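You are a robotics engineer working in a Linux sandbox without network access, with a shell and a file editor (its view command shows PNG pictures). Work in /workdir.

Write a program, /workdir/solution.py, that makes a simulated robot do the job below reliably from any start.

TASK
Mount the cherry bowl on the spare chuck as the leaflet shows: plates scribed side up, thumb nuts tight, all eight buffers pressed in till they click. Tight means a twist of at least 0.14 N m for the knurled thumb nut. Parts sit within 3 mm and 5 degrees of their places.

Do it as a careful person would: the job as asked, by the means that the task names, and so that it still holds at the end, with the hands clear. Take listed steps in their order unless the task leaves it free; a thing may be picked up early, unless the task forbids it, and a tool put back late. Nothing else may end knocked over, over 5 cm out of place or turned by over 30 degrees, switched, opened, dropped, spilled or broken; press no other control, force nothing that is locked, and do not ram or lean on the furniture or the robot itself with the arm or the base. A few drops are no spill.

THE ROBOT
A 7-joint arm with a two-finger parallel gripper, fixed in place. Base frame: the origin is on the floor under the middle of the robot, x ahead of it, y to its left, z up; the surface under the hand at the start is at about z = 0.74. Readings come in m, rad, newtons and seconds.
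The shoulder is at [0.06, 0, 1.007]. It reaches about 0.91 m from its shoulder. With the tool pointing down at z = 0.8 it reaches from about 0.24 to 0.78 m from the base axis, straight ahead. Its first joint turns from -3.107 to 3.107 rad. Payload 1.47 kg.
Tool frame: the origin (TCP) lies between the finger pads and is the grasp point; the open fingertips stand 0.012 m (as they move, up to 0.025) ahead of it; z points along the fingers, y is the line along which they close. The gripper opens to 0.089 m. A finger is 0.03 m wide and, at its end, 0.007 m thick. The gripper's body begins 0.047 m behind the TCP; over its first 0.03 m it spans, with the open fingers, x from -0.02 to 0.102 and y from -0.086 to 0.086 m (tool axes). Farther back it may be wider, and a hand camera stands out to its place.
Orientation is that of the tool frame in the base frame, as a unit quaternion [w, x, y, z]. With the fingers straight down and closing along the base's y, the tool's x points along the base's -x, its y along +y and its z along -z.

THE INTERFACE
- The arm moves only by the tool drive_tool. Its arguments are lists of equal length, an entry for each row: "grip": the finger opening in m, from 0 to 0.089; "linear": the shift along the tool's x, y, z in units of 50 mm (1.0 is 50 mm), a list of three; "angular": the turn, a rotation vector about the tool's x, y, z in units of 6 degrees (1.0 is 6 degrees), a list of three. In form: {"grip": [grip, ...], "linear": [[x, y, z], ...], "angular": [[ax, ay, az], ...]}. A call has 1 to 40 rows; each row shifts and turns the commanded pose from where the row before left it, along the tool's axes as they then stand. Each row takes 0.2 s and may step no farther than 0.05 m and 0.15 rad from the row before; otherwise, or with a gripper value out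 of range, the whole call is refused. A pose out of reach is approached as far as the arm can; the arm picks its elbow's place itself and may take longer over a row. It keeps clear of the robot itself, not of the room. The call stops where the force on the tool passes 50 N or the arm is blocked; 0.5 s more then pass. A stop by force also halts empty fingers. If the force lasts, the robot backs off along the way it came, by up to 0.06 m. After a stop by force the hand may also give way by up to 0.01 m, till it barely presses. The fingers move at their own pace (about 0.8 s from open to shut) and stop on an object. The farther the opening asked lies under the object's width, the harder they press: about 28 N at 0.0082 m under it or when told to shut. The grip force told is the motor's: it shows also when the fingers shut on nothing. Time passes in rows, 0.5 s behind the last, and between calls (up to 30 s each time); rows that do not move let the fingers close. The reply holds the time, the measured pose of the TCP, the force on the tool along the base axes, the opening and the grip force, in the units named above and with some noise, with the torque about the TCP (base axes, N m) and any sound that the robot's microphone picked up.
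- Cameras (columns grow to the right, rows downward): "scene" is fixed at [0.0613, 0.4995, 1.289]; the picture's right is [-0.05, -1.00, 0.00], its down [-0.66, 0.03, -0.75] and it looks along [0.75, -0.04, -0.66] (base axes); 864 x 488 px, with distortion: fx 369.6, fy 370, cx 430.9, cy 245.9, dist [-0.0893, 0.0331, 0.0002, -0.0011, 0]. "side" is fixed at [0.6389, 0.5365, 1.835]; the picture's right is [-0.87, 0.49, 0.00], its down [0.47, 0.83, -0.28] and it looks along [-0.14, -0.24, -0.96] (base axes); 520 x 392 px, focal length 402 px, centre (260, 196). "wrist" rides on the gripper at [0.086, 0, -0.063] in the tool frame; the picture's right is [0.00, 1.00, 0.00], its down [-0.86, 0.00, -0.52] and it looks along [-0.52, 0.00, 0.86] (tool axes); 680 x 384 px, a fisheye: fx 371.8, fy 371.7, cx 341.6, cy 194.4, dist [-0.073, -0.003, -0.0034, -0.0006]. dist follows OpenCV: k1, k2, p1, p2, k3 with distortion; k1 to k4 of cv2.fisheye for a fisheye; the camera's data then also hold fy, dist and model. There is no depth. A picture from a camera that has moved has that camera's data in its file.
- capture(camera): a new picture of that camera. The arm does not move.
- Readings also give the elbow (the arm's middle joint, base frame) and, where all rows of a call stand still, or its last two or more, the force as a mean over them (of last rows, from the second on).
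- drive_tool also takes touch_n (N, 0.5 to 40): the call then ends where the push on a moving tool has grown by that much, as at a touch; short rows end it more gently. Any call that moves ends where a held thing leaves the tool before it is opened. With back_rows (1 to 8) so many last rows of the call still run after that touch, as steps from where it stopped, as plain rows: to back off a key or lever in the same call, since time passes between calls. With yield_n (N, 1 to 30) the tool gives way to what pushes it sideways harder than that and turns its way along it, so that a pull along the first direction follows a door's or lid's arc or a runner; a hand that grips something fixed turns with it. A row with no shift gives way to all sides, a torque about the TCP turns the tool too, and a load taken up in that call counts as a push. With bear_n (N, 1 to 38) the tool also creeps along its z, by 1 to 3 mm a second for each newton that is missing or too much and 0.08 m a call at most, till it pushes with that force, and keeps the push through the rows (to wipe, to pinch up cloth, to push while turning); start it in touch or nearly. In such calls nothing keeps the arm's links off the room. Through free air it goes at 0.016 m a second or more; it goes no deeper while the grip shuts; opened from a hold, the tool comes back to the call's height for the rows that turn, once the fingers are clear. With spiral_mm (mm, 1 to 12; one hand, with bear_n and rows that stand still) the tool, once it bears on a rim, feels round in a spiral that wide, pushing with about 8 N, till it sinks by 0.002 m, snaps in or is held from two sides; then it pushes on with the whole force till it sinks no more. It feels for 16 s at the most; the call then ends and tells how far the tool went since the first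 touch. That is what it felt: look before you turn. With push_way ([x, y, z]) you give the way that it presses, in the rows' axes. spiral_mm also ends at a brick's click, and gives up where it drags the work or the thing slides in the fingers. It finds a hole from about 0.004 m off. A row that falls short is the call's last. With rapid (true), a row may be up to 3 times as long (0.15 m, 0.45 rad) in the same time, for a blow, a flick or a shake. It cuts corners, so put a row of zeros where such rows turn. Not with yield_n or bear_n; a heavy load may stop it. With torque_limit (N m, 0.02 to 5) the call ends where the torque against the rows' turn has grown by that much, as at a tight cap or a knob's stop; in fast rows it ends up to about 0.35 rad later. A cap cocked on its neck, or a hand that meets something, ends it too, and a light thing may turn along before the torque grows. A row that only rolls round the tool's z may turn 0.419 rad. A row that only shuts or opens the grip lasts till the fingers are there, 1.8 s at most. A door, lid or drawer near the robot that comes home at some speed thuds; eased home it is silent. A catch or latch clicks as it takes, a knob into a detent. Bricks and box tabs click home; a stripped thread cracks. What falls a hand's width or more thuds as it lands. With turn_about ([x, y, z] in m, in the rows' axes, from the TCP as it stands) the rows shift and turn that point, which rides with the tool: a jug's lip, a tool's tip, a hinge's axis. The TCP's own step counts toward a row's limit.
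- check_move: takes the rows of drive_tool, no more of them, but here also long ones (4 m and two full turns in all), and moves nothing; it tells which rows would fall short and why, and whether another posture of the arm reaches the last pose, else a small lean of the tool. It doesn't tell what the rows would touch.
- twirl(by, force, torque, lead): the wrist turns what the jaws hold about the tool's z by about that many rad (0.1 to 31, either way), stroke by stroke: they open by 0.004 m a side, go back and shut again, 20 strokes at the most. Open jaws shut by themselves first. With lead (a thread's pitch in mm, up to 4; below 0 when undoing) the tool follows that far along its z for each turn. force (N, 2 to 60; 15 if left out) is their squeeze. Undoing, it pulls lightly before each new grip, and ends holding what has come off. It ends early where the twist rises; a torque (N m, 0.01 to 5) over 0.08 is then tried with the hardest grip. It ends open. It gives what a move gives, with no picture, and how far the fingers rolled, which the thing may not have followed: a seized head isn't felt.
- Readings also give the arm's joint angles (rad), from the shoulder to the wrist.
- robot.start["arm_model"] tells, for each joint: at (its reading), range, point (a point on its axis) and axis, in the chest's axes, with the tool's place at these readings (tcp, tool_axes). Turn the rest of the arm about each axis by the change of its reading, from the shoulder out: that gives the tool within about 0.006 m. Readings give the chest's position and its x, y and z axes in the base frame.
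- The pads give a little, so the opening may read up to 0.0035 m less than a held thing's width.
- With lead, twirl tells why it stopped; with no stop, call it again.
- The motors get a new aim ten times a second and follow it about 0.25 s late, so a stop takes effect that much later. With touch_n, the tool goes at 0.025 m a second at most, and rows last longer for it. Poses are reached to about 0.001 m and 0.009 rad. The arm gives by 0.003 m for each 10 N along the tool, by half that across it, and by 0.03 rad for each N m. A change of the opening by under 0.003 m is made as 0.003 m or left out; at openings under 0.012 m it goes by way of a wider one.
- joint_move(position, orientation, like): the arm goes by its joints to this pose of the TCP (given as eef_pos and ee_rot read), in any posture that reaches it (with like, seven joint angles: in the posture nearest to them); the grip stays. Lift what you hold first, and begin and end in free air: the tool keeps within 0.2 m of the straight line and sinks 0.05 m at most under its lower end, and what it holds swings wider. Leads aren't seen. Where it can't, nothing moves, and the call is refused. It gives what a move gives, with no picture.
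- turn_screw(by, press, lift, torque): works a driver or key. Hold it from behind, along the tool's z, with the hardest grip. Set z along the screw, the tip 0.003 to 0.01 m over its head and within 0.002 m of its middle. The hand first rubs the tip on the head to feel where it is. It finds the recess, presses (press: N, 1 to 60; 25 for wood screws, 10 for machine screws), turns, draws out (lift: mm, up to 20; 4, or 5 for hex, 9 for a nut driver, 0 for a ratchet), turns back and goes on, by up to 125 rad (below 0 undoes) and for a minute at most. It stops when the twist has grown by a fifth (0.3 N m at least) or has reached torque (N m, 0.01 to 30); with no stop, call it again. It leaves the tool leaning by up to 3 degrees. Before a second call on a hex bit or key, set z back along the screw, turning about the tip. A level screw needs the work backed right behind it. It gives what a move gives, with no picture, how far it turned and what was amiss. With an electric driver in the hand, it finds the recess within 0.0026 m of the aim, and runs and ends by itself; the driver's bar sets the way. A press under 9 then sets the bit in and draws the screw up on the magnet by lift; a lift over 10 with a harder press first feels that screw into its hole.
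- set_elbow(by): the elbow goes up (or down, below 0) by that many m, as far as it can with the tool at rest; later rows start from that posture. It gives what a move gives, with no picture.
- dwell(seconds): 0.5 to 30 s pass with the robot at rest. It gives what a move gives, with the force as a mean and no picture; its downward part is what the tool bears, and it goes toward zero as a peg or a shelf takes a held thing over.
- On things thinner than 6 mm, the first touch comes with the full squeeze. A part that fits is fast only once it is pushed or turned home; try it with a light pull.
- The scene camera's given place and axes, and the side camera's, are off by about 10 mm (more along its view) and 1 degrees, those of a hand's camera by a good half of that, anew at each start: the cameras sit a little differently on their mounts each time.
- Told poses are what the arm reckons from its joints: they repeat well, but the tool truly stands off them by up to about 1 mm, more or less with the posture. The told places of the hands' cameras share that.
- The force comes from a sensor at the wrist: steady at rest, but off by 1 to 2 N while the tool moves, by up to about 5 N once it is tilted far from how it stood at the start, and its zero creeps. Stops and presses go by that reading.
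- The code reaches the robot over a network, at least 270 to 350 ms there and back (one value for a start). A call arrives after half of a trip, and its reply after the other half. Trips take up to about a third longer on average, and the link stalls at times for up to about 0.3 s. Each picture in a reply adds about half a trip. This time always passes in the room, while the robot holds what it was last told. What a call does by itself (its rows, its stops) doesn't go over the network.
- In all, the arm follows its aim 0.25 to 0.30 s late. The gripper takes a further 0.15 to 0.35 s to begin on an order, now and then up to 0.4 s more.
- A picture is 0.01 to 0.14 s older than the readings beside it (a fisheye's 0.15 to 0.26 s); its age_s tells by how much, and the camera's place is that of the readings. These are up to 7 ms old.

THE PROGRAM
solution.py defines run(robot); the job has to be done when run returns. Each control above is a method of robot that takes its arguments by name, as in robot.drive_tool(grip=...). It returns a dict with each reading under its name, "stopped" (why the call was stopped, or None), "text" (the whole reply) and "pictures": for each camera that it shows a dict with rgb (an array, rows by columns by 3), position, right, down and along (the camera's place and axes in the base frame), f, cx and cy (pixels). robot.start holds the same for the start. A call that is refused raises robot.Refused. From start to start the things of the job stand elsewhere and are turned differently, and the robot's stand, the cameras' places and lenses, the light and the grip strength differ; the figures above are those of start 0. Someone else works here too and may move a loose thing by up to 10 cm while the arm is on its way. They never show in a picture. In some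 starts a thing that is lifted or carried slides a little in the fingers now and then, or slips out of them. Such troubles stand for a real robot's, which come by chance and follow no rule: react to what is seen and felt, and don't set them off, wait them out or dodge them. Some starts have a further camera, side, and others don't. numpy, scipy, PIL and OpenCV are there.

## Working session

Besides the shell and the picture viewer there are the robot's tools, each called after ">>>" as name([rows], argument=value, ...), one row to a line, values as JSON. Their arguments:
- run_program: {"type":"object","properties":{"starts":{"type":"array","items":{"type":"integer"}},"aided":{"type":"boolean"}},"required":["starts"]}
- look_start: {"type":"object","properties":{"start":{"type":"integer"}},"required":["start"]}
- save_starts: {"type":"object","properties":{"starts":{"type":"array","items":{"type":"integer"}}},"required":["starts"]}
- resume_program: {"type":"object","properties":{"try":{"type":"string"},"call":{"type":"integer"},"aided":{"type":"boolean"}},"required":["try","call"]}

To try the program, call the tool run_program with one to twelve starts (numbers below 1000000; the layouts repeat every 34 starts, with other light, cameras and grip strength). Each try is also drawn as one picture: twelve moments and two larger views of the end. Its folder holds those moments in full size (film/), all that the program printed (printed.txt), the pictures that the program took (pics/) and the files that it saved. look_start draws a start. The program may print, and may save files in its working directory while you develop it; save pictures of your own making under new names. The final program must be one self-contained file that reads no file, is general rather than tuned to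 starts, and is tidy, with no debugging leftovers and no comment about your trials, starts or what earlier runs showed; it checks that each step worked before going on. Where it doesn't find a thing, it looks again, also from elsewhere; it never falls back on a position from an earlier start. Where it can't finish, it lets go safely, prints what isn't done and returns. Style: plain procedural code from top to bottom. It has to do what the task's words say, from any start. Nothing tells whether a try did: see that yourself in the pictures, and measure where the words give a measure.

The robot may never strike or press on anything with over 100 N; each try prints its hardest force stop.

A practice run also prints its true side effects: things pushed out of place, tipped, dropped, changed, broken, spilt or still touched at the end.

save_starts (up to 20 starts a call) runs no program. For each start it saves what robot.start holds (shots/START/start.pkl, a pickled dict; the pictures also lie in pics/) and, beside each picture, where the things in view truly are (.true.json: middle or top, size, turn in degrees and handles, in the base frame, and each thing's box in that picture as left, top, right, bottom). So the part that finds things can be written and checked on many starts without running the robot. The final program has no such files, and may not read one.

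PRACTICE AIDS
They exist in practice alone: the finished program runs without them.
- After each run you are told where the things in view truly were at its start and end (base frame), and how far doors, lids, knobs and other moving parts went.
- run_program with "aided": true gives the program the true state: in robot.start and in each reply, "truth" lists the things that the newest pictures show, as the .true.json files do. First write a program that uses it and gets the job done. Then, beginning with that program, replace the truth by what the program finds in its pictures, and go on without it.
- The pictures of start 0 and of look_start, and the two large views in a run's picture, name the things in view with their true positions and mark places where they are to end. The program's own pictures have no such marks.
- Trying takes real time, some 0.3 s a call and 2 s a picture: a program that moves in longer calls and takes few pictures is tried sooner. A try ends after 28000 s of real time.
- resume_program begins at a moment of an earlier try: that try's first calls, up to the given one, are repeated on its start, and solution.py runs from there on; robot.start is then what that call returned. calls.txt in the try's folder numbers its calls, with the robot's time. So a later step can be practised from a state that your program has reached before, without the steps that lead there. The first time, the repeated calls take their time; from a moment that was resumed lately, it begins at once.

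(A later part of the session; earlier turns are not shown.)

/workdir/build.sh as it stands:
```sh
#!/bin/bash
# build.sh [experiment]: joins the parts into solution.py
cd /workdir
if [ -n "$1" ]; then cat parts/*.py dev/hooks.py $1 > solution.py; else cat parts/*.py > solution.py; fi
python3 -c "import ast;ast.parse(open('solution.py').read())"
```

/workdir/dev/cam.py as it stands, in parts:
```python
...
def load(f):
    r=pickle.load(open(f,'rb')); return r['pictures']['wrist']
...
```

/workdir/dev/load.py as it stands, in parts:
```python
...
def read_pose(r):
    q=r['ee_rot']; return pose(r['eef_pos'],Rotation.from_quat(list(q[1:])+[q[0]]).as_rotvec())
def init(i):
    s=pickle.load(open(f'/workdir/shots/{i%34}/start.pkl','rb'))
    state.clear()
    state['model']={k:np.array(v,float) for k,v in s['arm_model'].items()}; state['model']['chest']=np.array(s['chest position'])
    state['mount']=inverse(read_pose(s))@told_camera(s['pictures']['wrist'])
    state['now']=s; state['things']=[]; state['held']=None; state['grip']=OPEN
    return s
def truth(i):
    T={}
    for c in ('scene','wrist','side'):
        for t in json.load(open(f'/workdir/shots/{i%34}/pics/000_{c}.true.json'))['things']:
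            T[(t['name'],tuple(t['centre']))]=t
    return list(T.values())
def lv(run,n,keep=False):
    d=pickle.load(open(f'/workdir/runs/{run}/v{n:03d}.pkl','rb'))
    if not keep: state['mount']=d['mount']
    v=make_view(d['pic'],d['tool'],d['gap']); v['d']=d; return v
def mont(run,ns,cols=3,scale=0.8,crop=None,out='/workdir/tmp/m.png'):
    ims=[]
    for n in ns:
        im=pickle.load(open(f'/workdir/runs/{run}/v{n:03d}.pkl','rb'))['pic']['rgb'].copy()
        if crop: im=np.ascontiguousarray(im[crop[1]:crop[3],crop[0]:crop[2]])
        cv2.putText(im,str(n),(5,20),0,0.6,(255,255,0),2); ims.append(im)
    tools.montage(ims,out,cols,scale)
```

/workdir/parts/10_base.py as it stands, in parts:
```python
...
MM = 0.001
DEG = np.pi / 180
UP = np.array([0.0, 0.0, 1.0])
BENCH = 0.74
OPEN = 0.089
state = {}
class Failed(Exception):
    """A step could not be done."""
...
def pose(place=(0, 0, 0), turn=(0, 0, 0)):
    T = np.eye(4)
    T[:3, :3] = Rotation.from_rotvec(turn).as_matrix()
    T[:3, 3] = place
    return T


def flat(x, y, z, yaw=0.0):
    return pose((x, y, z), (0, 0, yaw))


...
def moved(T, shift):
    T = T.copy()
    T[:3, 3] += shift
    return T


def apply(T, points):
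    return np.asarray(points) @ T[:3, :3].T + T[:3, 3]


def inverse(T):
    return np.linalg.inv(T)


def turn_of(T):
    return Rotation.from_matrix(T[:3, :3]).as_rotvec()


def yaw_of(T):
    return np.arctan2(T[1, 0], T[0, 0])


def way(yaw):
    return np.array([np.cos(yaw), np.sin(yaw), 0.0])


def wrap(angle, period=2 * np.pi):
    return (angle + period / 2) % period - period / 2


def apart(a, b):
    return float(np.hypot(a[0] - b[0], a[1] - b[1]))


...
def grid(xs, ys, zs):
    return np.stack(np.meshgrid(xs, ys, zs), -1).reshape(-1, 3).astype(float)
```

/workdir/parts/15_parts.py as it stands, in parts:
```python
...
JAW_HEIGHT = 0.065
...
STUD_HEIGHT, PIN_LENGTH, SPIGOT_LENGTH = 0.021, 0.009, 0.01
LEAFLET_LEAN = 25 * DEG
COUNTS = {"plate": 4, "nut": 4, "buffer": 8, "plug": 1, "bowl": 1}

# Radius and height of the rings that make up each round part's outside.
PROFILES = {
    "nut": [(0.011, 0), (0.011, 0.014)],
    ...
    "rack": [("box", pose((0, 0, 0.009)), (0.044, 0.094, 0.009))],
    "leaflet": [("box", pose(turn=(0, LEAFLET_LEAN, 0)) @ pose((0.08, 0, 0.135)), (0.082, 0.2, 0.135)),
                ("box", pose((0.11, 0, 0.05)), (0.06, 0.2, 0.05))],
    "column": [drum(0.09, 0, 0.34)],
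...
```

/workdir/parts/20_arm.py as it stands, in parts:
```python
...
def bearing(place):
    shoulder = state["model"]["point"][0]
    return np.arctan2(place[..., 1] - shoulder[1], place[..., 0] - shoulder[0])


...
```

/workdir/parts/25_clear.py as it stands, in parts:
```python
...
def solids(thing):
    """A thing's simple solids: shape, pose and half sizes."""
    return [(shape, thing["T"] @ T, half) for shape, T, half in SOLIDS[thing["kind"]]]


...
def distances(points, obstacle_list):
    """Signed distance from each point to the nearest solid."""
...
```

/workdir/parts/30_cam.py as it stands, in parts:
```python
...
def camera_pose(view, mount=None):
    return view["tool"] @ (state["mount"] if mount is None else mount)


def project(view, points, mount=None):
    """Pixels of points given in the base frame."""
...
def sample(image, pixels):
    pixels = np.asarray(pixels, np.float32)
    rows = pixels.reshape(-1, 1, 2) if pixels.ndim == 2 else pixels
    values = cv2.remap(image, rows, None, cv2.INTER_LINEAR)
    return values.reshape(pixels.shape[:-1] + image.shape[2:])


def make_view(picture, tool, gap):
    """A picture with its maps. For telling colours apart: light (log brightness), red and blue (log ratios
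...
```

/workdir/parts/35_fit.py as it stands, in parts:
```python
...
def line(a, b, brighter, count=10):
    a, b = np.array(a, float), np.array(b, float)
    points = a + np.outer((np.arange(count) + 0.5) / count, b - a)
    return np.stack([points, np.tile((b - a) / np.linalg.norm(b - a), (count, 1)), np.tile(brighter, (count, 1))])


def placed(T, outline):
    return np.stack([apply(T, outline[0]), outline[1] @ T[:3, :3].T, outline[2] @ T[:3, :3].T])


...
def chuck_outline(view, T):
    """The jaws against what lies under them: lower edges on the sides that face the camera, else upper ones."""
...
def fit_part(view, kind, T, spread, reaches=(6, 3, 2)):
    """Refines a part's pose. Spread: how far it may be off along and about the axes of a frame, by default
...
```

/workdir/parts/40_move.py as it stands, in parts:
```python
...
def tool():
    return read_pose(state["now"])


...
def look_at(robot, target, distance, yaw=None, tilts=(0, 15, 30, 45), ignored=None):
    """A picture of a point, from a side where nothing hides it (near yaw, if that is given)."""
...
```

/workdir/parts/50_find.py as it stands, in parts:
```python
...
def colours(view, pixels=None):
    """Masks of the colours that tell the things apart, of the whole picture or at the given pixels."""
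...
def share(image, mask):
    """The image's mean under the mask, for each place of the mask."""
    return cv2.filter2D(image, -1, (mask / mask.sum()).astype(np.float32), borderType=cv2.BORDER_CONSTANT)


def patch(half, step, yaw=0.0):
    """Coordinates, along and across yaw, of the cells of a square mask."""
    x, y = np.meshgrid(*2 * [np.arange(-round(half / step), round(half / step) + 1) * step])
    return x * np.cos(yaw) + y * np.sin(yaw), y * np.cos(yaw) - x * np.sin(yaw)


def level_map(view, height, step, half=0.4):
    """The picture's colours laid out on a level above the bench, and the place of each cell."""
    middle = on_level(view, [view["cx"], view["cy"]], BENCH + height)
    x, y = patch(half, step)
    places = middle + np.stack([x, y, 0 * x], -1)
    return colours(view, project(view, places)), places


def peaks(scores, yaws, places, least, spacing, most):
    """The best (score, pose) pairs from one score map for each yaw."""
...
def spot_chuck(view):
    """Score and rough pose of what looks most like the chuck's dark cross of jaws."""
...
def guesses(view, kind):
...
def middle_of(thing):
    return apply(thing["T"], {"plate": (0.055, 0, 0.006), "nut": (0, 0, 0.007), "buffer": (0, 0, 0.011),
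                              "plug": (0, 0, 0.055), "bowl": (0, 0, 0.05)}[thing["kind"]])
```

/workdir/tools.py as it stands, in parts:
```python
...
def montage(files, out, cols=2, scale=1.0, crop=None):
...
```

View /workdir/start0/pics/000_scene.png

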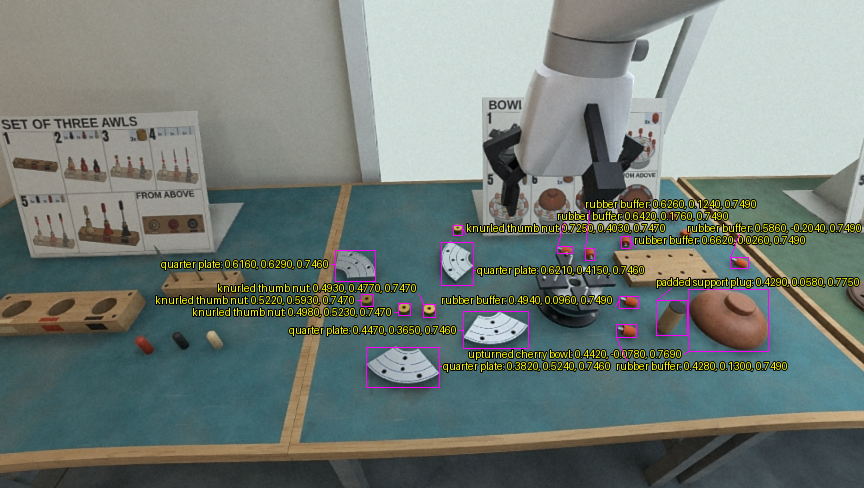

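```bash
cd /workdir && ls runs runs/* | head -80; ls tmp; cat dev/t3.py dev/t5.py tools.py
```

```text
runs:
003_start0
004_start0
005_start0
006_start0
006_start24
006_start30
006_start8

runs/003_start0:
a.pkl
b.pkl
c.pkl
calls.txt
d.pkl
e.pkl
f.pkl
film
film.png
pics
printed.txt
solution.py

runs/004_start0:
b0.pkl
b1.pkl
c0.pkl
c1.pkl
c10.pkl
c2.pkl
c3.pkl
c4.pkl
c5.pkl
c6.pkl
c7.pkl
c8.pkl
c9.pkl
calls.txt
film
film.png
l1.pkl
l2.pkl
l3.pkl
l4.pkl
n0.pkl
n1.pkl
p0.pkl
p1.pkl
pics
printed.txt
r0.pkl
solution.py

runs/005_start0:
calls.txt
film
film.png
g0.pkl
g20.pkl
g40.pkl
g60.pkl
g89.pkl
pics
printed.txt
solution.py

runs/006_start0:
calls.txt
film
film.png
log.txt
mount.pkl
pics
printed.txt
solution.py
v001.pkl
v002.pkl
v003.pkl
v004.pkl
v005.pkl
m.png
m2.png
sc0.png
sc12.png
sc18.png
sc24.png
sc30.png
sc6.png
exec(open('/workdir/dev/load.py').read())
def chuck_outline(eye, rin=0.017, rout=0.067, hw=0.015, th=0.006):
    parts=[]
    for k in range(4):
        J=flat(0,0,0,k*np.pi/2); e=apply(inverse(J),eye)
        for a,b,n,c in (((rout,-hw+0.002),(rout,hw-0.002),(1,0,0),8),((rin,-hw+0.003),(rin,hw-0.003),(-1,0,0),6),((rin+0.004,hw),(rout-0.002,hw),(0,1,0),12),((rin+0.004,-hw),(rout-0.002,-hw),(0,-1,0),12)):
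            z=-th if np.dot(e[:2]-a,n[:2])>0 else 0
            parts.append(placed(J,line((*a,z),(*b,z),n,c)))
    return np.concatenate(parts,1)
def draw(v,P,mount=None,s=3,col=(255,0,0),im=None):
    if im is None: im=cv2.resize(v['rgb'],None,fx=s,fy=s,interpolation=cv2.INTER_CUBIC)
    for u in project(v,P,mount): cv2.circle(im,(int((u[0]+0.5)*s*4),int((u[1]+0.5)*s*4)),4,col,-1,shift=2)
    return im
if __name__=='__main__':
 ims=[]
 for run in ('006_start0','006_start8','006_start24','006_start30'):
  init(0)
  N=len(glob.glob(f'runs/{run}/v*.pkl'))
  V=[lv(run,n) for n in range(N-5,N+1)]
  m0=state['mount']; M=pickle.load(open(f'runs/{run}/mount.pkl','rb')); state['mount']=M
  C=spot_chuck(V[2])[1]
  def model(x,v):
      T=flat(*x[:4]); return placed(T,chuck_outline(apply(inverse(C),camera_pose(v)[:3,3]),*x[4:8])),None
  x,sc=fit(V,model,[*C[:3,3],yaw_of(C),0.017,0.067,0.015,0.006],[0.003,0.003,0.003,0.05,0.002,0.002,0.002,0.002],reaches=(8,5,3,2))
  print(run,x[:3],x[3]/DEG,x[4:]*1000,sc)
  for v in V:
      y,sc=fit([v],lambda y,v:model(np.r_[y[:2],x[2],y[2],x[4:]],v),x[[0,1,3]],[0.003,0.003,0.05]); print('   ',((y-x[[0,1,3]])*[1000,1000,1/DEG]).round(2),round(sc,2),end='')
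  def model2(y,v):
      return model(np.r_[y[:4],x[4:]],v)[0], M@pose(y[4:7],y[7:10])
  y,sc=fit(V,model2,np.r_[x[:4],np.zeros(6)],[0.003,0.003,0.003,0.05,0.005,0.005,0.005,0.01,0.01,0.01])
  print('\n  recal',((y[:4]-x[:4])*[1000,1000,1000,1/DEG]).round(2),((M@pose(y[4:7],y[7:10]))[:3,3]-M[:3,3])*1000,y[7:]/DEG,sc)
  for v in (V[0],V[3]): ims.append(draw(v,model(x,v)[0][0],s=2)[80:640,380:980])
 tools.montage(ims[:6],'tmp/m.png',3,0.9)
exec(open('/workdir/dev/load.py').read())
import time
CH=pickle.load(open('dev/chucks.pkl','rb'))
def true_T(t):
    k=t['name'].split()[-1]; c=t['centre']; y=t['yaw']*DEG
    if k=='plate': return flat(c[0],c[1],BENCH,y)@pose((-0.0522,0,0))
    if k=='buffer': return lying(np.array(c)+0.0045*way(y),y)
    return flat(c[0],c[1],BENCH,0)
if __name__=='__main__':
  for run in sys.argv[1:]:
    i=int(run.split('start')[1]); init(i); B=CH[i]
    TT=[dict(kind=t['name'].split()[-1],T=true_T(t)) for t in truth(i)]
    for n in range(1,7):
        v=lv(run,n); state['mount']=pickle.load(open(f'runs/{run}/mount.pkl','rb')); v=lv(run,n,True)
        t0=time.time(); out=[]
        for k in COUNTS:
            for G in guesses(v,k):
                T,sc=fit_part(v,k,G,[0.004,0.004,1e-5,1e-4,1e-4,0.1 if k in('plate','buffer') else 1e-4],(4,2.5,2))
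                m=middle_of(dict(kind=k,T=T)); b=apply(inverse(B),m)
                if abs(b[1])>0.56 or abs(b[0]-0.03)>0.3: continue
                d,tt=min(((apart(m,middle_of(t)),t) for t in TT if t['kind']==k),key=lambda a:a[0])
                ang=np.linalg.norm(turn_of(inverse(T)@tt['T']))/DEG
                px=project(v,m).round().astype(int).tolist()
                out.append('%s %.2f '%(k,sc)+('%.1f/%.0f'%(d*1000,ang) if d<0.02 else 'X%s%s'%(b[:2].round(2).tolist(),px)))
        print(run,n,'%.1fs'%(time.time()-t0),' | '.join(out))
import sys, glob, numpy as np, cv2
from PIL import Image
def montage(files, out, cols=2, scale=1.0, crop=None):
    ims=[]
    for f in files:
        im=np.array(Image.open(f).convert('RGB')) if isinstance(f,str) else f
        if crop: im=im[crop[1]:crop[3],crop[0]:crop[2]]
        if scale!=1: im=cv2.resize(im,None,fx=scale,fy=scale,interpolation=cv2.INTER_CUBIC if scale>1 else cv2.INTER_AREA)
        im=np.ascontiguousarray(im)
        if isinstance(f,str): cv2.putText(im,f.split('/')[-1][:-4],(5,16),0,0.5,(255,255,0),1)
        ims.append(im)
    h=max(i.shape[0] for i in ims); w=max(i.shape[1] for i in ims)
    rows=(len(ims)+cols-1)//cols
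    M=np.zeros((rows*h,cols*w,3),np.uint8)
    for k,im in enumerate(ims):
        M[k//cols*h:k//cols*h+im.shape[0],k%cols*w:k%cols*w+im.shape[1]]=im
    Image.fromarray(M).save(out)
if __name__=='__main__':
    montage(sys.argv[4:],sys.argv[1],int(sys.argv[2]),float(sys.argv[3]))
```

```bash
cd /workdir && python3 -c "
import pickle, tools, numpy as np
ims=[]
for n in ('l1','l2','l3','l4'):
    d=pickle.load(open(f'runs/004_start0/{n}.pkl','rb'))
    print(type(d), d.keys() if isinstance(d,dict) else len(d))
    p=d['pic'] if isinstance(d,dict) and 'pic' in d else d[0] if not isinstance(d,dict) else d
    ims.append(p['rgb'])
tools.montage(ims,'tmp/m.png',2,1.2)
"
```

```text
<class 'dict'> dict_keys(['stopped', 'text', 'taken', 'pictures', 'pose'])Traceback (most recent call last):
  File "<string>", line 8, in <module>
    ims.append(p['rgb'])
               ~^^^^^^^
KeyError: 'rgb'
```

View /workdir/tmp/m.png

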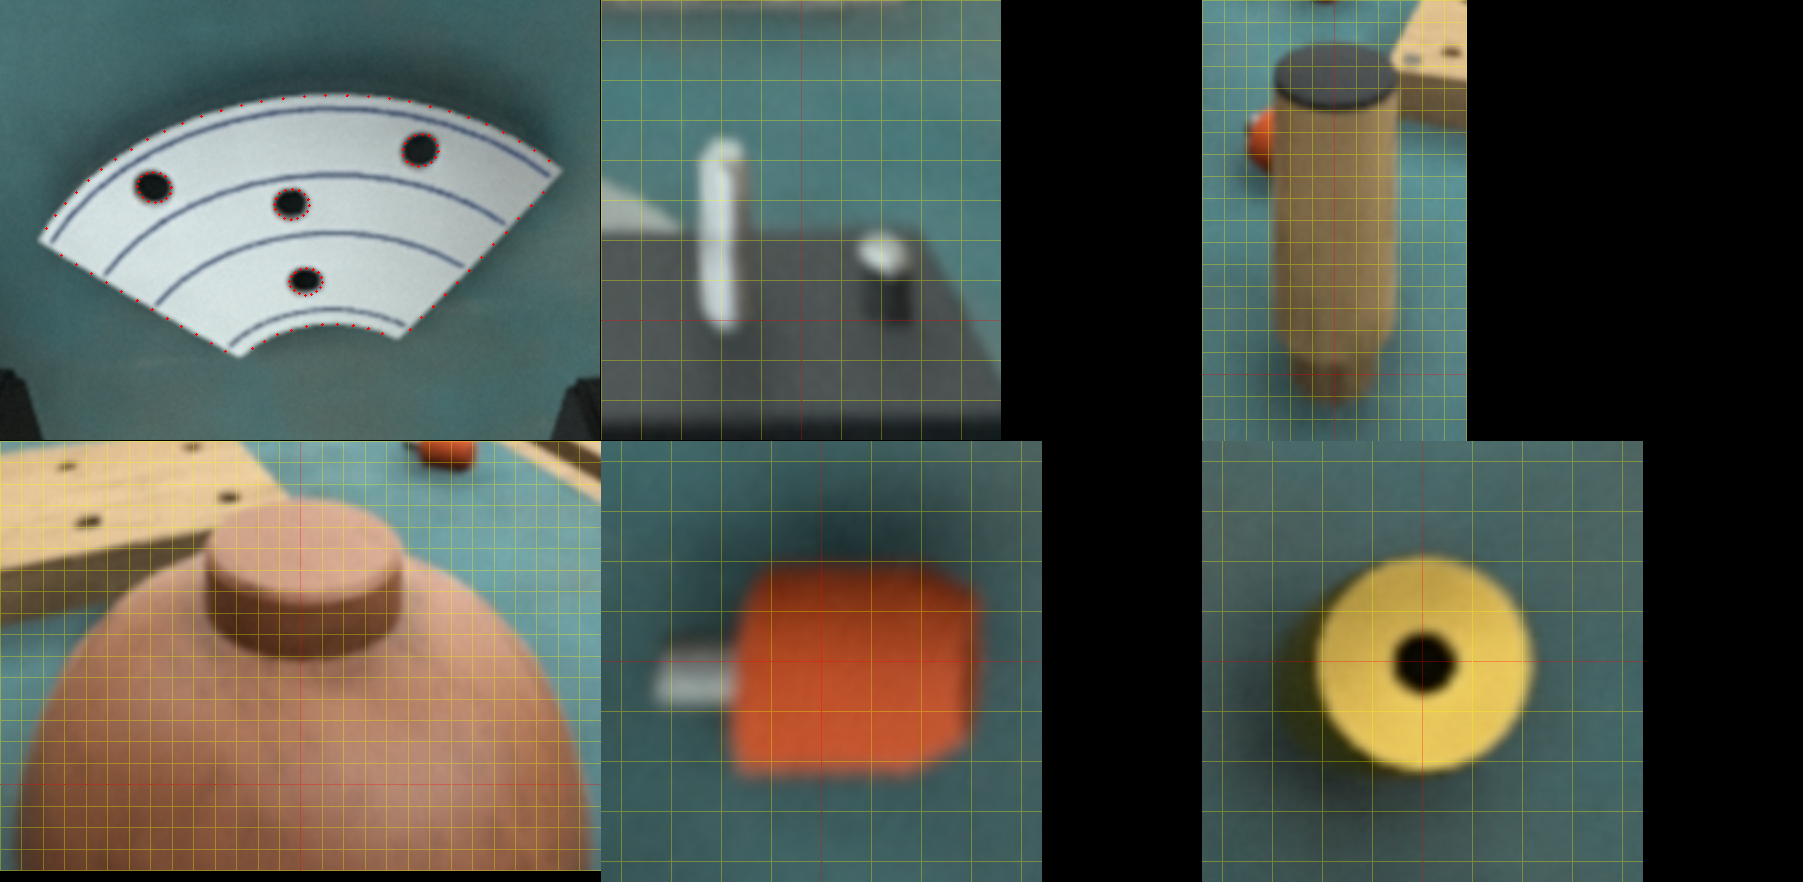

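```bash
cd /workdir && python3 -c "
import pickle, tools, numpy as np
ims=[]
for n in ('l1','l2','l3','l4'):
    d=pickle.load(open(f'runs/004_start0/{n}.pkl','rb'))
    ims.append(d['pictures']['wrist']['rgb'])
tools.montage(ims,'tmp/m.png',2,1.3)
"
```

```text
(no output)
```

View /workdir/tmp/m.png

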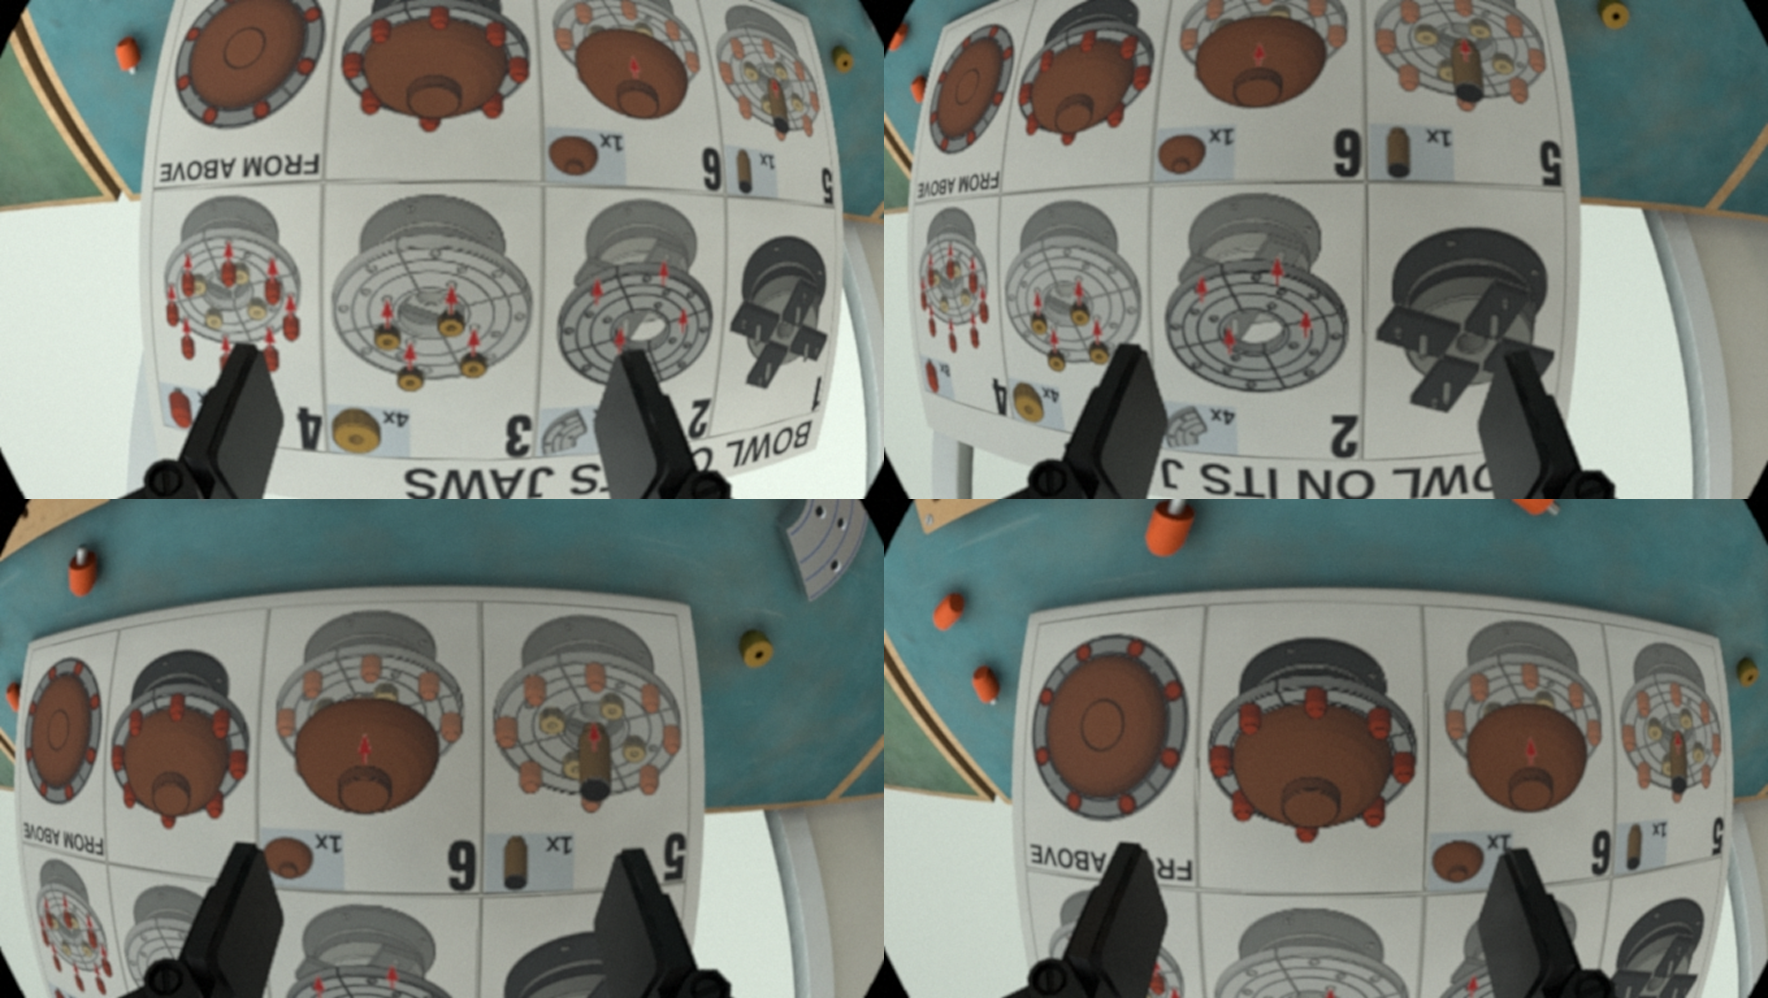

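```bash
cd /workdir && python3 - <<'E'
exec(open('/workdir/dev/load.py').read())
CH=pickle.load(open('dev/chucks.pkl','rb'))
for i in range(34):
    s=init(i); B=CH[i]
    zs={}
    for t in truth(i): zs.setdefault(t['name'].split()[-1],set()).add(t['centre'][2])
    print(i, np.round(s['eef_pos'],2), 'az %.0f'%(bearing(np.array(s['eef_pos']))/DEG), 'chuck az %.0f r %.2f yaw %.0f'%(bearing(B[:3,3])/DEG, apart(B[:3,3],state['model']['point'][0]), yaw_of(B)/DEG), np.round(state['model']['point'][1]+state['model']['chest'],3), {k:sorted(v) for k,v in zs.items() if len(v)>1 or k=='plate'})
E
```

```text
0 [0.41 0.34 1.04] az 44 chuck az 26 r 0.50 yaw 0 [0.06  0.    1.007] {'plate': [0.746]}
1 [0.43 0.   1.04] az 0 chuck az 2 r 0.44 yaw 0 [0.06  0.    1.007] {'plate': [0.746]}
2 [ 0.42 -0.06  1.06] az -9 chuck az -11 r 0.45 yaw 0 [ 0.06  -0.     1.007] {'plate': [0.746]}
3 [0.31 0.34 1.07] az 54 chuck az 34 r 0.47 yaw 0 [0.06  0.    1.007] {'plate': [0.746]}
4 [ 0.45 -0.07  1.1 ] az -10 chuck az 17 r 0.52 yaw 0 [0.06  0.    1.007] {'plate': [0.746], 'buffer': [0.749, 0.75]}
5 [ 0.48 -0.18  1.09] az -23 chuck az -12 r 0.46 yaw 0 [ 0.06  -0.     1.007] {'plate': [0.746]}
6 [0.46 0.04 1.02] az 5 chuck az -4 r 0.44 yaw 0 [0.06  0.    1.007] {'plate': [0.746]}
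7 [0.07 0.45 1.03] az 89 chuck az 47 r 0.55 yaw 45 [ 0.06  -0.     1.007] {'plate': [0.746]}
8 [0.11 0.36 1.06] az 82 chuck az 51 r 0.56 yaw 45 [0.06  0.    1.007] {'plate': [0.746]}
9 [0.46 0.06 1.12] az 8 chuck az 45 r 0.57 yaw 45 [ 0.06  -0.     1.007] {'plate': [0.746]}
10 [ 0.48 -0.03  1.02] az -4 chuck az 8 r 0.45 yaw 0 [ 0.06  -0.     1.007] {'plate': [0.746]}
11 [ 0.44 -0.07  1.03] az -11 chuck az -4 r 0.50 yaw 0 [ 0.06  -0.     1.007] {'plate': [0.746]}
12 [0.42 0.33 1.03] az 43 chuck az 10 r 0.44 yaw 0 [0.06  0.    1.007] {'plate': [0.746]}
13 [0.44 0.1  1.09] az 15 chuck az -14 r 0.50 yaw 0 [0.06  0.    1.007] {'plate': [0.746]}
14 [ 0.43 -0.22  1.1 ] az -31 chuck az -5 r 0.45 yaw 0 [0.06  0.    1.007] {'plate': [0.746]}
15 [ 0.39 -0.07  1.06] az -12 chuck az -6 r 0.45 yaw 0 [0.06  0.    1.007] {'plate': [0.746]}
16 [0.29 0.4  1.03] az 61 chuck az 35 r 0.50 yaw 45 [0.06  0.    1.007] {'plate': [0.746]}
17 [0.39 0.06 1.11] az 11 chuck az 50 r 0.55 yaw 45 [0.06  0.    1.007] {'plate': [0.746]}
18 [ 0.04 -0.42  1.07] az -93 chuck az -48 r 0.61 yaw -45 [0.06  0.    1.007] {'plate': [0.746]}Traceback (most recent call last):
  File "<stdin>", line 4, in <module>
KeyError: 19
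```

```bash
cd /workdir && python3 - <<'E'
import re
p='parts/15_parts.py'; s=open(p).read()
s=s.replace("LEAFLET_LEAN = 25 * DEG","LEAFLET_LEAN, LEAFLET_HALF, LEAFLET_LENGTH = 32 * DEG, 0.217, 0.3")
s=s.replace('''    "leaflet": [("box", pose(turn=(0, LEAFLET_LEAN, 0)) @ pose((0.08, 0, 0.135)), (0.082, 0.2, 0.135)),
                ("box", pose((0.11, 0, 0.05)), (0.06, 0.2, 0.05))],''','''    "leaflet": [("box", pose(turn=(0, LEAFLET_LEAN, 0)) @ pose((0.08, 0, LEAFLET_LENGTH / 2)),
                 (0.082, LEAFLET_HALF + 0.002, LEAFLET_LENGTH / 2 + 0.003))],''')
open(p,'w').write(s)
E
cat > parts/60_survey.py <<'E'


# ---------------------------------------------------------------- getting to know the bench

def begin(robot):
    """Takes the arm's model and the wrist camera's told mount from the start. Returns the first view."""
    start, picture = robot.start, robot.start["pictures"]["wrist"]
    state["model"] = {key: np.array(value, float) for key, value in start["arm_model"].items()}
    state["model"]["chest"] = np.array(start["chest position"])
    axes = np.array([picture["right"], picture["down"], picture["along"]]).T
    camera = pose(picture["position"], Rotation.from_matrix(axes).as_rotvec())
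    state.update(now=start, held=None, grip=OPEN, mount=inverse(read_pose(start)) @ camera, things=[])
    add("column", flat(*state["model"]["point"][0][:2], BENCH))
    return make_view(picture, tool(), start["finger_gap"])


def add(kind, T):
    state["things"].append({"kind": kind, "T": T, "seat": None, "range": 1.0, "troubles": 0})
    return state["things"][-1]


def forget(thing):
    state["things"] = [other for other in state["things"] if other is not thing]


def every(*kinds):
    return [thing for thing in state["things"] if thing["kind"] in kinds]


def find_chuck(robot, view):
    """Sweeps the camera, high over the benches, till a second look from above confirms the chuck."""
    shoulder, ahead = state["model"]["point"][0], bearing(tool()[:3, 3])
    for turn in (None, 0, -25, 25, -50, 50, -80, 80, -110, 110):
        if turn is not None:
            side = wrap(ahead + turn * DEG)
            view = look_at(robot, apply(flat(*shoulder[:2], BENCH, side), (0.5, 0, JAW_HEIGHT)), 0.37, side, (30, 40))
        score, T = spot_chuck(view) if view else (0, None)
        if score > 1.75:
            view = look_at(robot, T[:3, 3], 0.37, bearing(T[:3, 3]), (30, 40, 50))
            score, T = spot_chuck(view) if view else (0, None)
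            if score > 1.9:
                side = bearing(T[:3, 3])
                state["bench"] = flat(*T[:2, 3], BENCH, side + wrap(yaw_of(T) - side, np.pi / 2))
                add("chuck", moved(state["bench"], JAW_HEIGHT * UP))
                return view
    raise Failed("the chuck was not found")


def leaflet_outline():
    low, rise = np.array([0, LEAFLET_HALF, 0.001]), 0.2 * np.array([np.sin(LEAFLET_LEAN), 0, np.cos(LEAFLET_LEAN)])
    other = low * [1, -1, 1]
    return np.concatenate([line(low, other, (1, 0, 0), 40), line(low, low + rise, (0, -1, 0), 15),
                           line(other, other + rise, (0, 1, 0), 15)], 1)


def find_leaflet(robot):
    """Finds the edges of the leaflet that leans behind the chuck."""
    outline, bench = leaflet_outline(), state["bench"]
    for side, distance in ((0, 0.43), (0.1, 0.45), (-0.1, 0.45)):
        view = look_at(robot, apply(bench, (0.17, side, 0)), distance, yaw_of(bench), (30, 40, 50))
        if view is None:
            continue
        masks = colours(view)
        frames = [bench @ flat(x, y, 0, yaw) for x, y, yaw in
                  grid(np.arange(0.1, 0.32, 0.005), np.arange(-0.12, 0.12, 0.005), np.arange(-12, 12.1, 1.5) * DEG)]
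        inside, outside = (project(view, np.array([apply(T, outline[0, ::3] + d * outline[2, ::3]) for T in frames[::2]]))
                           for d in (0.005, -0.005))
        scores = np.minimum(*((sample(masks[name], at[k::1]) if False else sample(masks[name], at)) for name, at, k in
                              (("pale", inside, 0), ("bench", outside, 0)))).mean(1)
        T = frames[::2][scores.argmax()]
        x, score = fit([view], lambda x, _: (placed(T @ flat(x[0], x[1], 0, x[2]), outline), None), np.zeros(3),
                       (0.005, 0.005, 0.02), "r")
        if scores.max() > 0.4:
            add("leaflet", T @ flat(x[0], x[1], 0, x[2]))
            return
    raise Failed("the leaflet's stand was not made out")
E
python3 - <<'E'
exec(open('/workdir/dev/load.py').read())
mont('006_start0',[1,2,3,4,5,6],3,0.8)
E
```

```text
(no output)
```

View /workdir/tmp/m.png

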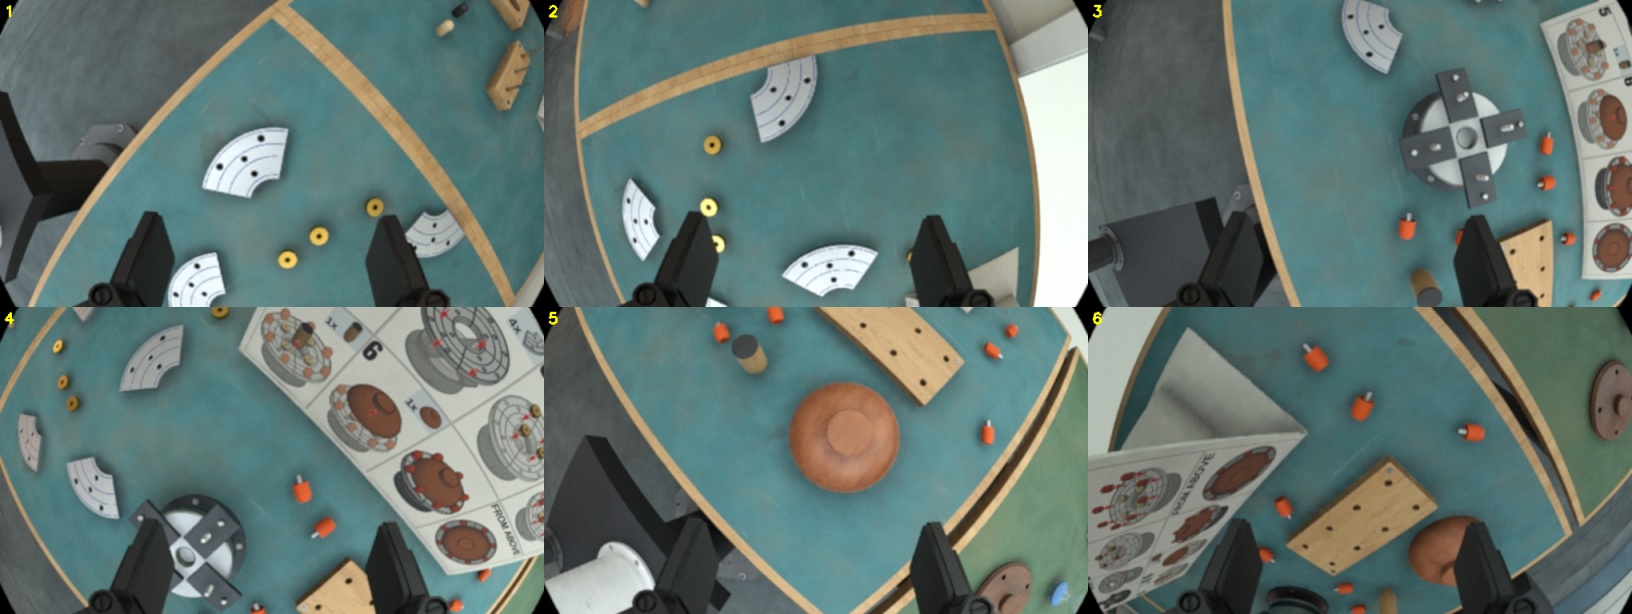

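```bash
cd /workdir && python3 - <<'E'
exec(open('/workdir/dev/load.py').read())
init(0)
a=lv('006_start0',1)['rgb'][230:360,470:640]; b=lv('006_start0',2)['rgb'][50:180,220:390]
s=pickle.load(open('shots/0/start.pkl','rb'))
c=s['pictures']['scene']['rgb'][230:295,310:395]; c=cv2.resize(c,None,fx=2,fy=2,interpolation=cv2.INTER_CUBIC)
d=lv('006_start0',6)['rgb'][0:130,380:550]
tools.montage([a,b,c,d],'tmp/m.png',2,4)
E
```

```text
(no output)
```

View /workdir/tmp/m.png

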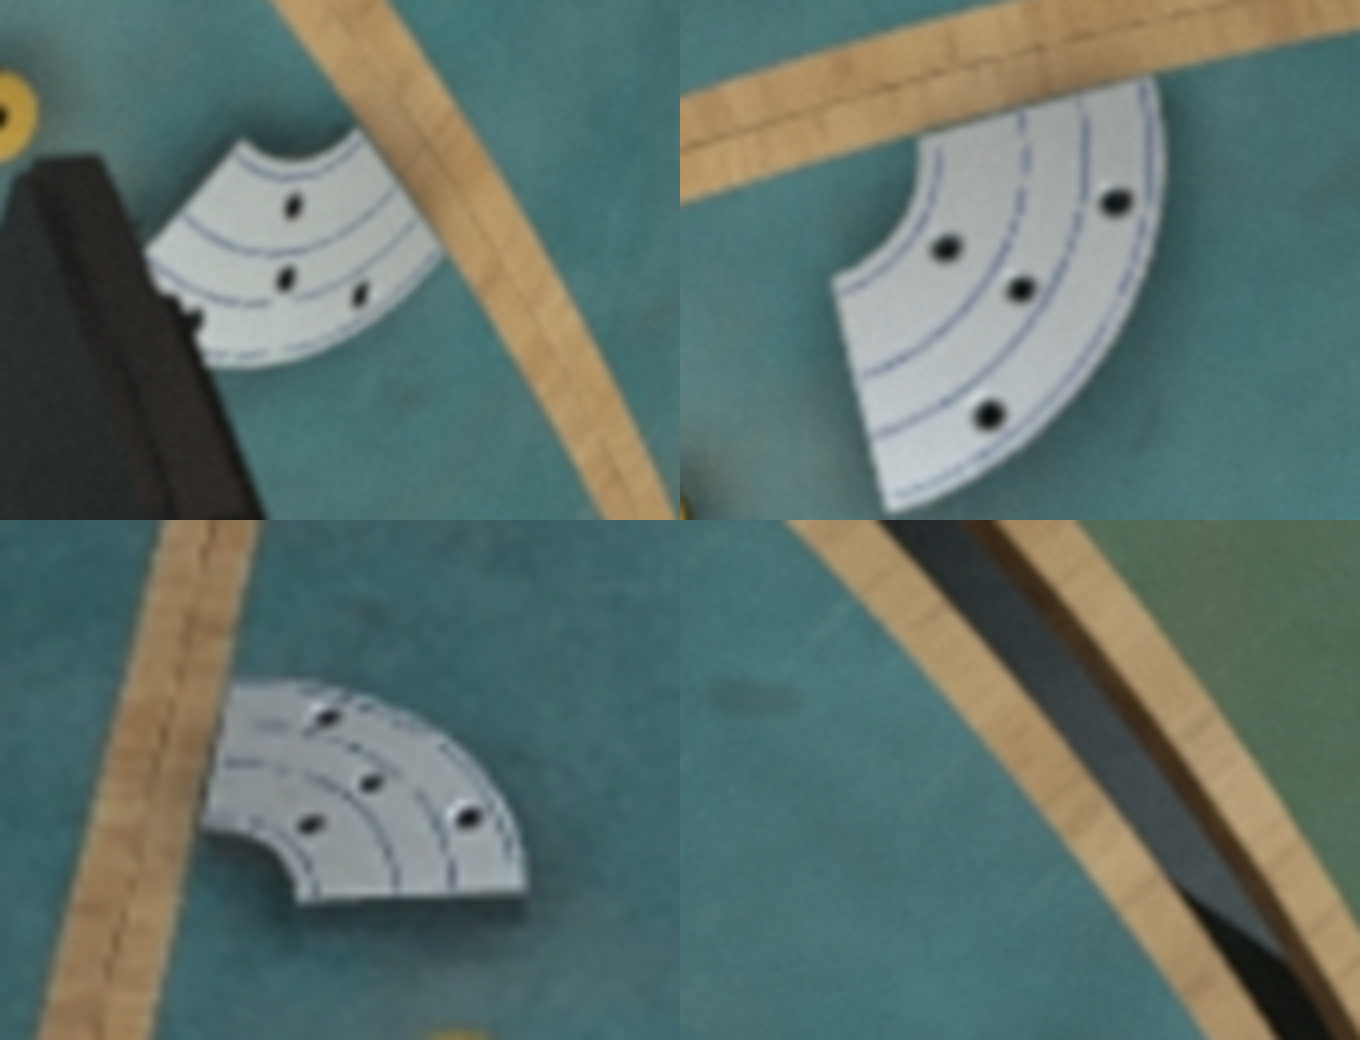

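```bash
cd /workdir && python3 - <<'E'
p='parts/60_survey.py'; s=open(p).read()
s=s[:s.index("def find_leaflet")]
s+='''def find_leaflet(robot):
    """Finds the edges of the leaflet that leans behind the chuck."""
    outline, bench = leaflet_outline(), state["bench"]
    points, inward = outline[0, ::3], outline[2, ::3]
    frames = [bench @ flat(x, y, 0, yaw) for x, y, yaw in
              grid(np.arange(0.1, 0.32, 0.005), np.arange(-0.12, 0.12, 0.006), np.arange(-12, 12.1, 2) * DEG)]
    for side in (0, 0.1, -0.1):
        view = look_at(robot, apply(bench, (0.17, side, 0)), 0.43, yaw_of(bench), (30, 40, 50))
        if view is None:
            continue
        inside, outside = (project(view, np.array([apply(T, points + d * inward) for T in frames]))
                           for d in (0.005, -0.005))
        scores = (colours(view, inside)["grey"] * colours(view, outside)["bench"]).mean(1)
        if scores.max() > 0.4:
            T = frames[scores.argmax()]
            x, _ = fit([view], lambda x, _: (placed(T @ flat(x[0], x[1], 0, x[2]), outline), None), np.zeros(3),
                       (0.005, 0.005, 0.02), "r")
            add("leaflet", T @ flat(x[0], x[1], 0, x[2]))
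            return
    raise Failed("the leaflet's stand was not made out")


def calibrate(robot, first_view):
    """Finds the chuck's exact pose and the camera's true mount together, from views all round the chuck."""
    chuck, told, views = every("chuck")[0], state["mount"], [first_view]
    rough, ahead = chuck["T"], bearing(chuck["T"][:3, 3])
    for yaw, tilt, distance, aside in ((0, 45, 0.2, 0.04), (50, 0, 0.17, -0.045), (100, 30, 0.22, 0.05),
                                       (145, 0, 0.16, -0.035), (0, 0, 0.16, -0.04), (-50, 25, 0.16, 0.045),
                                       (-100, 0, 0.22, -0.05), (-145, 15, 0.16, 0.035)):
        target = rough[:3, 3] + aside * way(ahead + (yaw + 90) * DEG)
        views.append(look_at(robot, target, distance, ahead + yaw * DEG, (tilt, tilt - 10, tilt + 10), chuck))
    spots = [(view, *spot_chuck(view)) for view in views if view]
    spots = [(view, T) for view, score, T in spots if score > 1.7 and apart(T[:3, 3], rough[:3, 3]) < 0.04]
    if len(spots) < 5:
        raise Failed("the chuck was not seen well enough")
    spread = np.array([0.01, 0.01, 0.0003, 0.1, 0.006, 0.006, 0.006, 0.012, 0.012, 0.012])
    corners = grid([-0.03, 0.03], [-0.03, 0.03], [0])

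    def poses(x):
        return rough @ flat(*x[:4]), told @ pose(x[4:7], x[7:])

    def errors(x):
        T, mount = poses(x)
        seen = [flat(*spot[:3, 3], yaw_of(rough) + wrap(yaw_of(spot) - yaw_of(rough), np.pi / 2)) for _, spot in spots]
        return np.concatenate([(project(view, apply(T, corners), mount) - project(view, apply(S, corners))).ravel() / 6
                               for (view, _), S in zip(spots, seen)] + [x / spread])

    def model(x, view):
        T, mount = poses(x)
        return placed(T, chuck_outline(view, rough)), mount

    near = least_squares(errors, np.zeros(10), x_scale=spread, loss="soft_l1").x
    x, score = fit([view for view, _ in spots], model, near, spread * 0.15, "g", (8, 5, 3, 2, 2))
    if score < 0.45:
        raise Failed("the camera could not be calibrated on the chuck")
    chuck["T"], state["mount"] = poses(x)
    return [view for view, _ in spots]


def spot_rack(view):
    """Score and pose of what looks most like the wooden rack."""
    maps, places = level_map(view, 0.018, 3 * MM)
    yaws, scores = np.arange(0, 180, 4) * DEG, []
    for yaw in yaws:
        x, y = np.abs(patch(0.114, 3 * MM, yaw))
        outside = np.maximum(x - 0.04, y - 0.09)
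        scores.append(share(maps["wood"], outside < 0) - share(maps["wood"], (outside > 0) & (outside < 0.012)))
    score, T = peaks(scores, yaws, places, -9, 0.1, 1)[0]
    return score * on_bench(T[:3, 3]), moved(T, -0.018 * UP)


def on_bench(place):
    """Whether a place lies on the job's own bench."""
    x, y, _ = apply(inverse(state["bench"]), place)
    return -0.3 < x < 0.36 and -0.52 < y < 0.58


def in_sight(view, point, hiding):
    """Whether a point is in the picture, with no finger and none of these solids before it."""
    eye = camera_pose(view)[:3, 3]
    sight = np.linspace(point, eye, 60)
    return (sample(view["free"], project(view, point + grid([-0.008, 0.008], [-0.008, 0.008], [0]))).min() > 0.99
            and distances(sight, hiding).min() > 0)


def note(view, kinds=tuple(COUNTS)):
    """Brings the list of loose things up to date with a view. Returns those that it shows."""
    eye, shown = camera_pose(view)[:3, 3], []
    fixed = [solid for thing in state["things"] if thing["kind"] not in COUNTS or thing["seat"] is not None
             for solid in solids(thing)]
    for kind in kinds:
        for guess in guesses(view, kind):
            turns = 0.1 if kind in ("plate", "buffer") else 1e-4
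            found = {"kind": kind, "T": guess}
            if not on_bench(middle_of(found)) or not in_sight(view, middle_of(found), fixed):
                continue
            found["T"], score = fit_part(view, kind, guess, (0.004, 0.004, 1e-5, 1e-4, 1e-4, turns), (4, 2.5, 2))
            if score < LEAST_SCORE[kind]:
                continue
            sight = middle_of(found) - eye
            found["range"] = np.linalg.norm(sight) ** 2 / abs(sight[2]) / score
            same = [thing for thing in loose(kind) if apart(middle_of(thing), middle_of(found)) < SPACING[kind]]
            thing = min(same, key=lambda other: apart(middle_of(other), middle_of(found))) if same else add(kind, guess)
            if found["range"] < thing["range"] or apart(middle_of(thing), middle_of(found)) > 0.02 * found["range"]:
                thing.update(found)
            shown.append(thing)
    return shown


def loose(*kinds):
    return [thing for thing in every(*kinds) if thing["seat"] is None and thing is not state["held"]]


def survey(robot):
    """Looks over the whole bench."""
    views = []
    for x, y in ((-0.11, -0.3), (0.13, -0.3), (0.13, 0), (-0.11, 0), (-0.11, 0.33), (0.13, 0.33)):
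        view = look_at(robot, apply(state["bench"], (x, y, 0)), 0.33)
        if view:
            note(view)
            views.append(view)
    return views
'''
open(p,'w').write(s)
p='parts/15_parts.py'; s=open(p).read()
s=s.replace('''"bowl": 1}
''','''"bowl": 1}
SPACING = {"plate": 0.035, "nut": 0.015, "buffer": 0.012, "plug": 0.02, "bowl": 0.06}
LEAST_SCORE = {"plate": 0.55, "nut": 0.48, "buffer": 0.45, "plug": 0.42, "bowl": 0.35}
''',1)
open(p,'w').write(s)
E
cat > dev/hooks.py <<'E'

import pickle as _pk, time as _time, traceback as _tb, os as _os
_log = {"n": 0, "calls": 0}
_snap0, _drive0 = snap, drive
class Counted:
    def __init__(self, robot):
        self._r = robot; self.start = robot.start; self.Refused = robot.Refused
    def __getattr__(self, name):
        f = getattr(self._r, name)
        def call(**k):
            _log["calls"] += 1
            r = f(**k)
            if name not in ("capture",):
                extra = [l[:200] for l in r["text"].split("\n") if not l.startswith(("time", "eef", "ee_", "contact", "moment", "finger_gap", "gripper", "joint", "elbow", "chest", "mean force"))]
                o = {a: (np.round(b, 3).tolist() if not isinstance(b, bool) else b) for a, b in k.items() if a not in ("grip", "linear", "angular")}
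                LOG("  ", name[:5], len(k.get("grip", [])), o or "", r.get("eef_pos"), "F", r.get("contact_force"), "M", r.get("moment"), "gap", r.get("finger_gap"), r.get("gripper_force"), "q", np.round(r.get("joint angles", 0), 1).tolist(), extra or "")
            return r
        return call
def snap(robot):
    r = robot.capture(camera="wrist"); w = r["pictures"]["wrist"]
    _log["n"] += 1
    _pk.dump(dict(pic=w, tool=tool(), gap=state["now"]["finger_gap"], truth=r.get("truth"), mount=state["mount"], state=_plain()), open("v%03d.pkl" % _log["n"], "wb"))
    LOG("snap", _log["n"])
    return make_view(w, tool(), state["now"]["finger_gap"])
def _plain():
    s = dict(state); s["now"] = {k: v for k, v in state["now"].items() if k != "pictures"}
    return s
def LOG(*a):
    with open("log.txt", "a") as f:
        print("%.0f #%d" % (state["now"]["time"], _log["calls"]), *[np.round(x, 4).tolist() if isinstance(x, (np.ndarray, float, np.floating)) else x for x in a], file=f)
def CHECK(name=""):
    _pk.dump(dict(state=_plain(), log=dict(_log)), open("c%04d.pkl" % _log["calls"], "wb")); LOG("CHECKPOINT", name)
def RESUME(robot, path):
    d = _pk.load(open(path, "rb")); state.update(d["state"]); _log.update(d["log"])
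    if "eef_pos" in robot.start: state["now"] = robot.start
E
cat > dev/e2.py <<'E'
def run(robot):
    robot = Counted(robot)
    try:
        view = find_chuck(robot, begin(robot))
        find_leaflet(robot)
        LOG("leaflet", apply(inverse(state["bench"]), every("leaflet")[0]["T"][:3, 3]), (yaw_of(every("leaflet")[0]["T"]) - yaw_of(state["bench"])) / DEG)
        m0 = state["mount"]
        calibrate(robot, view)
        LOG("mount", (state["mount"] - m0)[:3, 3] * 1000, turn_of(inverse(m0) @ state["mount"]) / DEG, "chuck", every("chuck")[0]["T"][:3, 3], yaw_of(every("chuck")[0]["T"]) / DEG)
        views = survey(robot)
        score, T = max((spot_rack(v) for v in views), key=lambda a: a[0])
        add("rack", T)
        LOG("rack", score, apply(inverse(state["bench"]), T[:3, 3]), (yaw_of(T) - yaw_of(state["bench"])) / DEG)
        print({k: len(every(k)) for k in COUNTS})
        state["now"] = robot.dwell(seconds=0.5)
        CHECK("surveyed")
    except Exception:
        print(_tb.format_exc()[-600:])
E
./build.sh dev/e2.py
```

```text
(no output)
```

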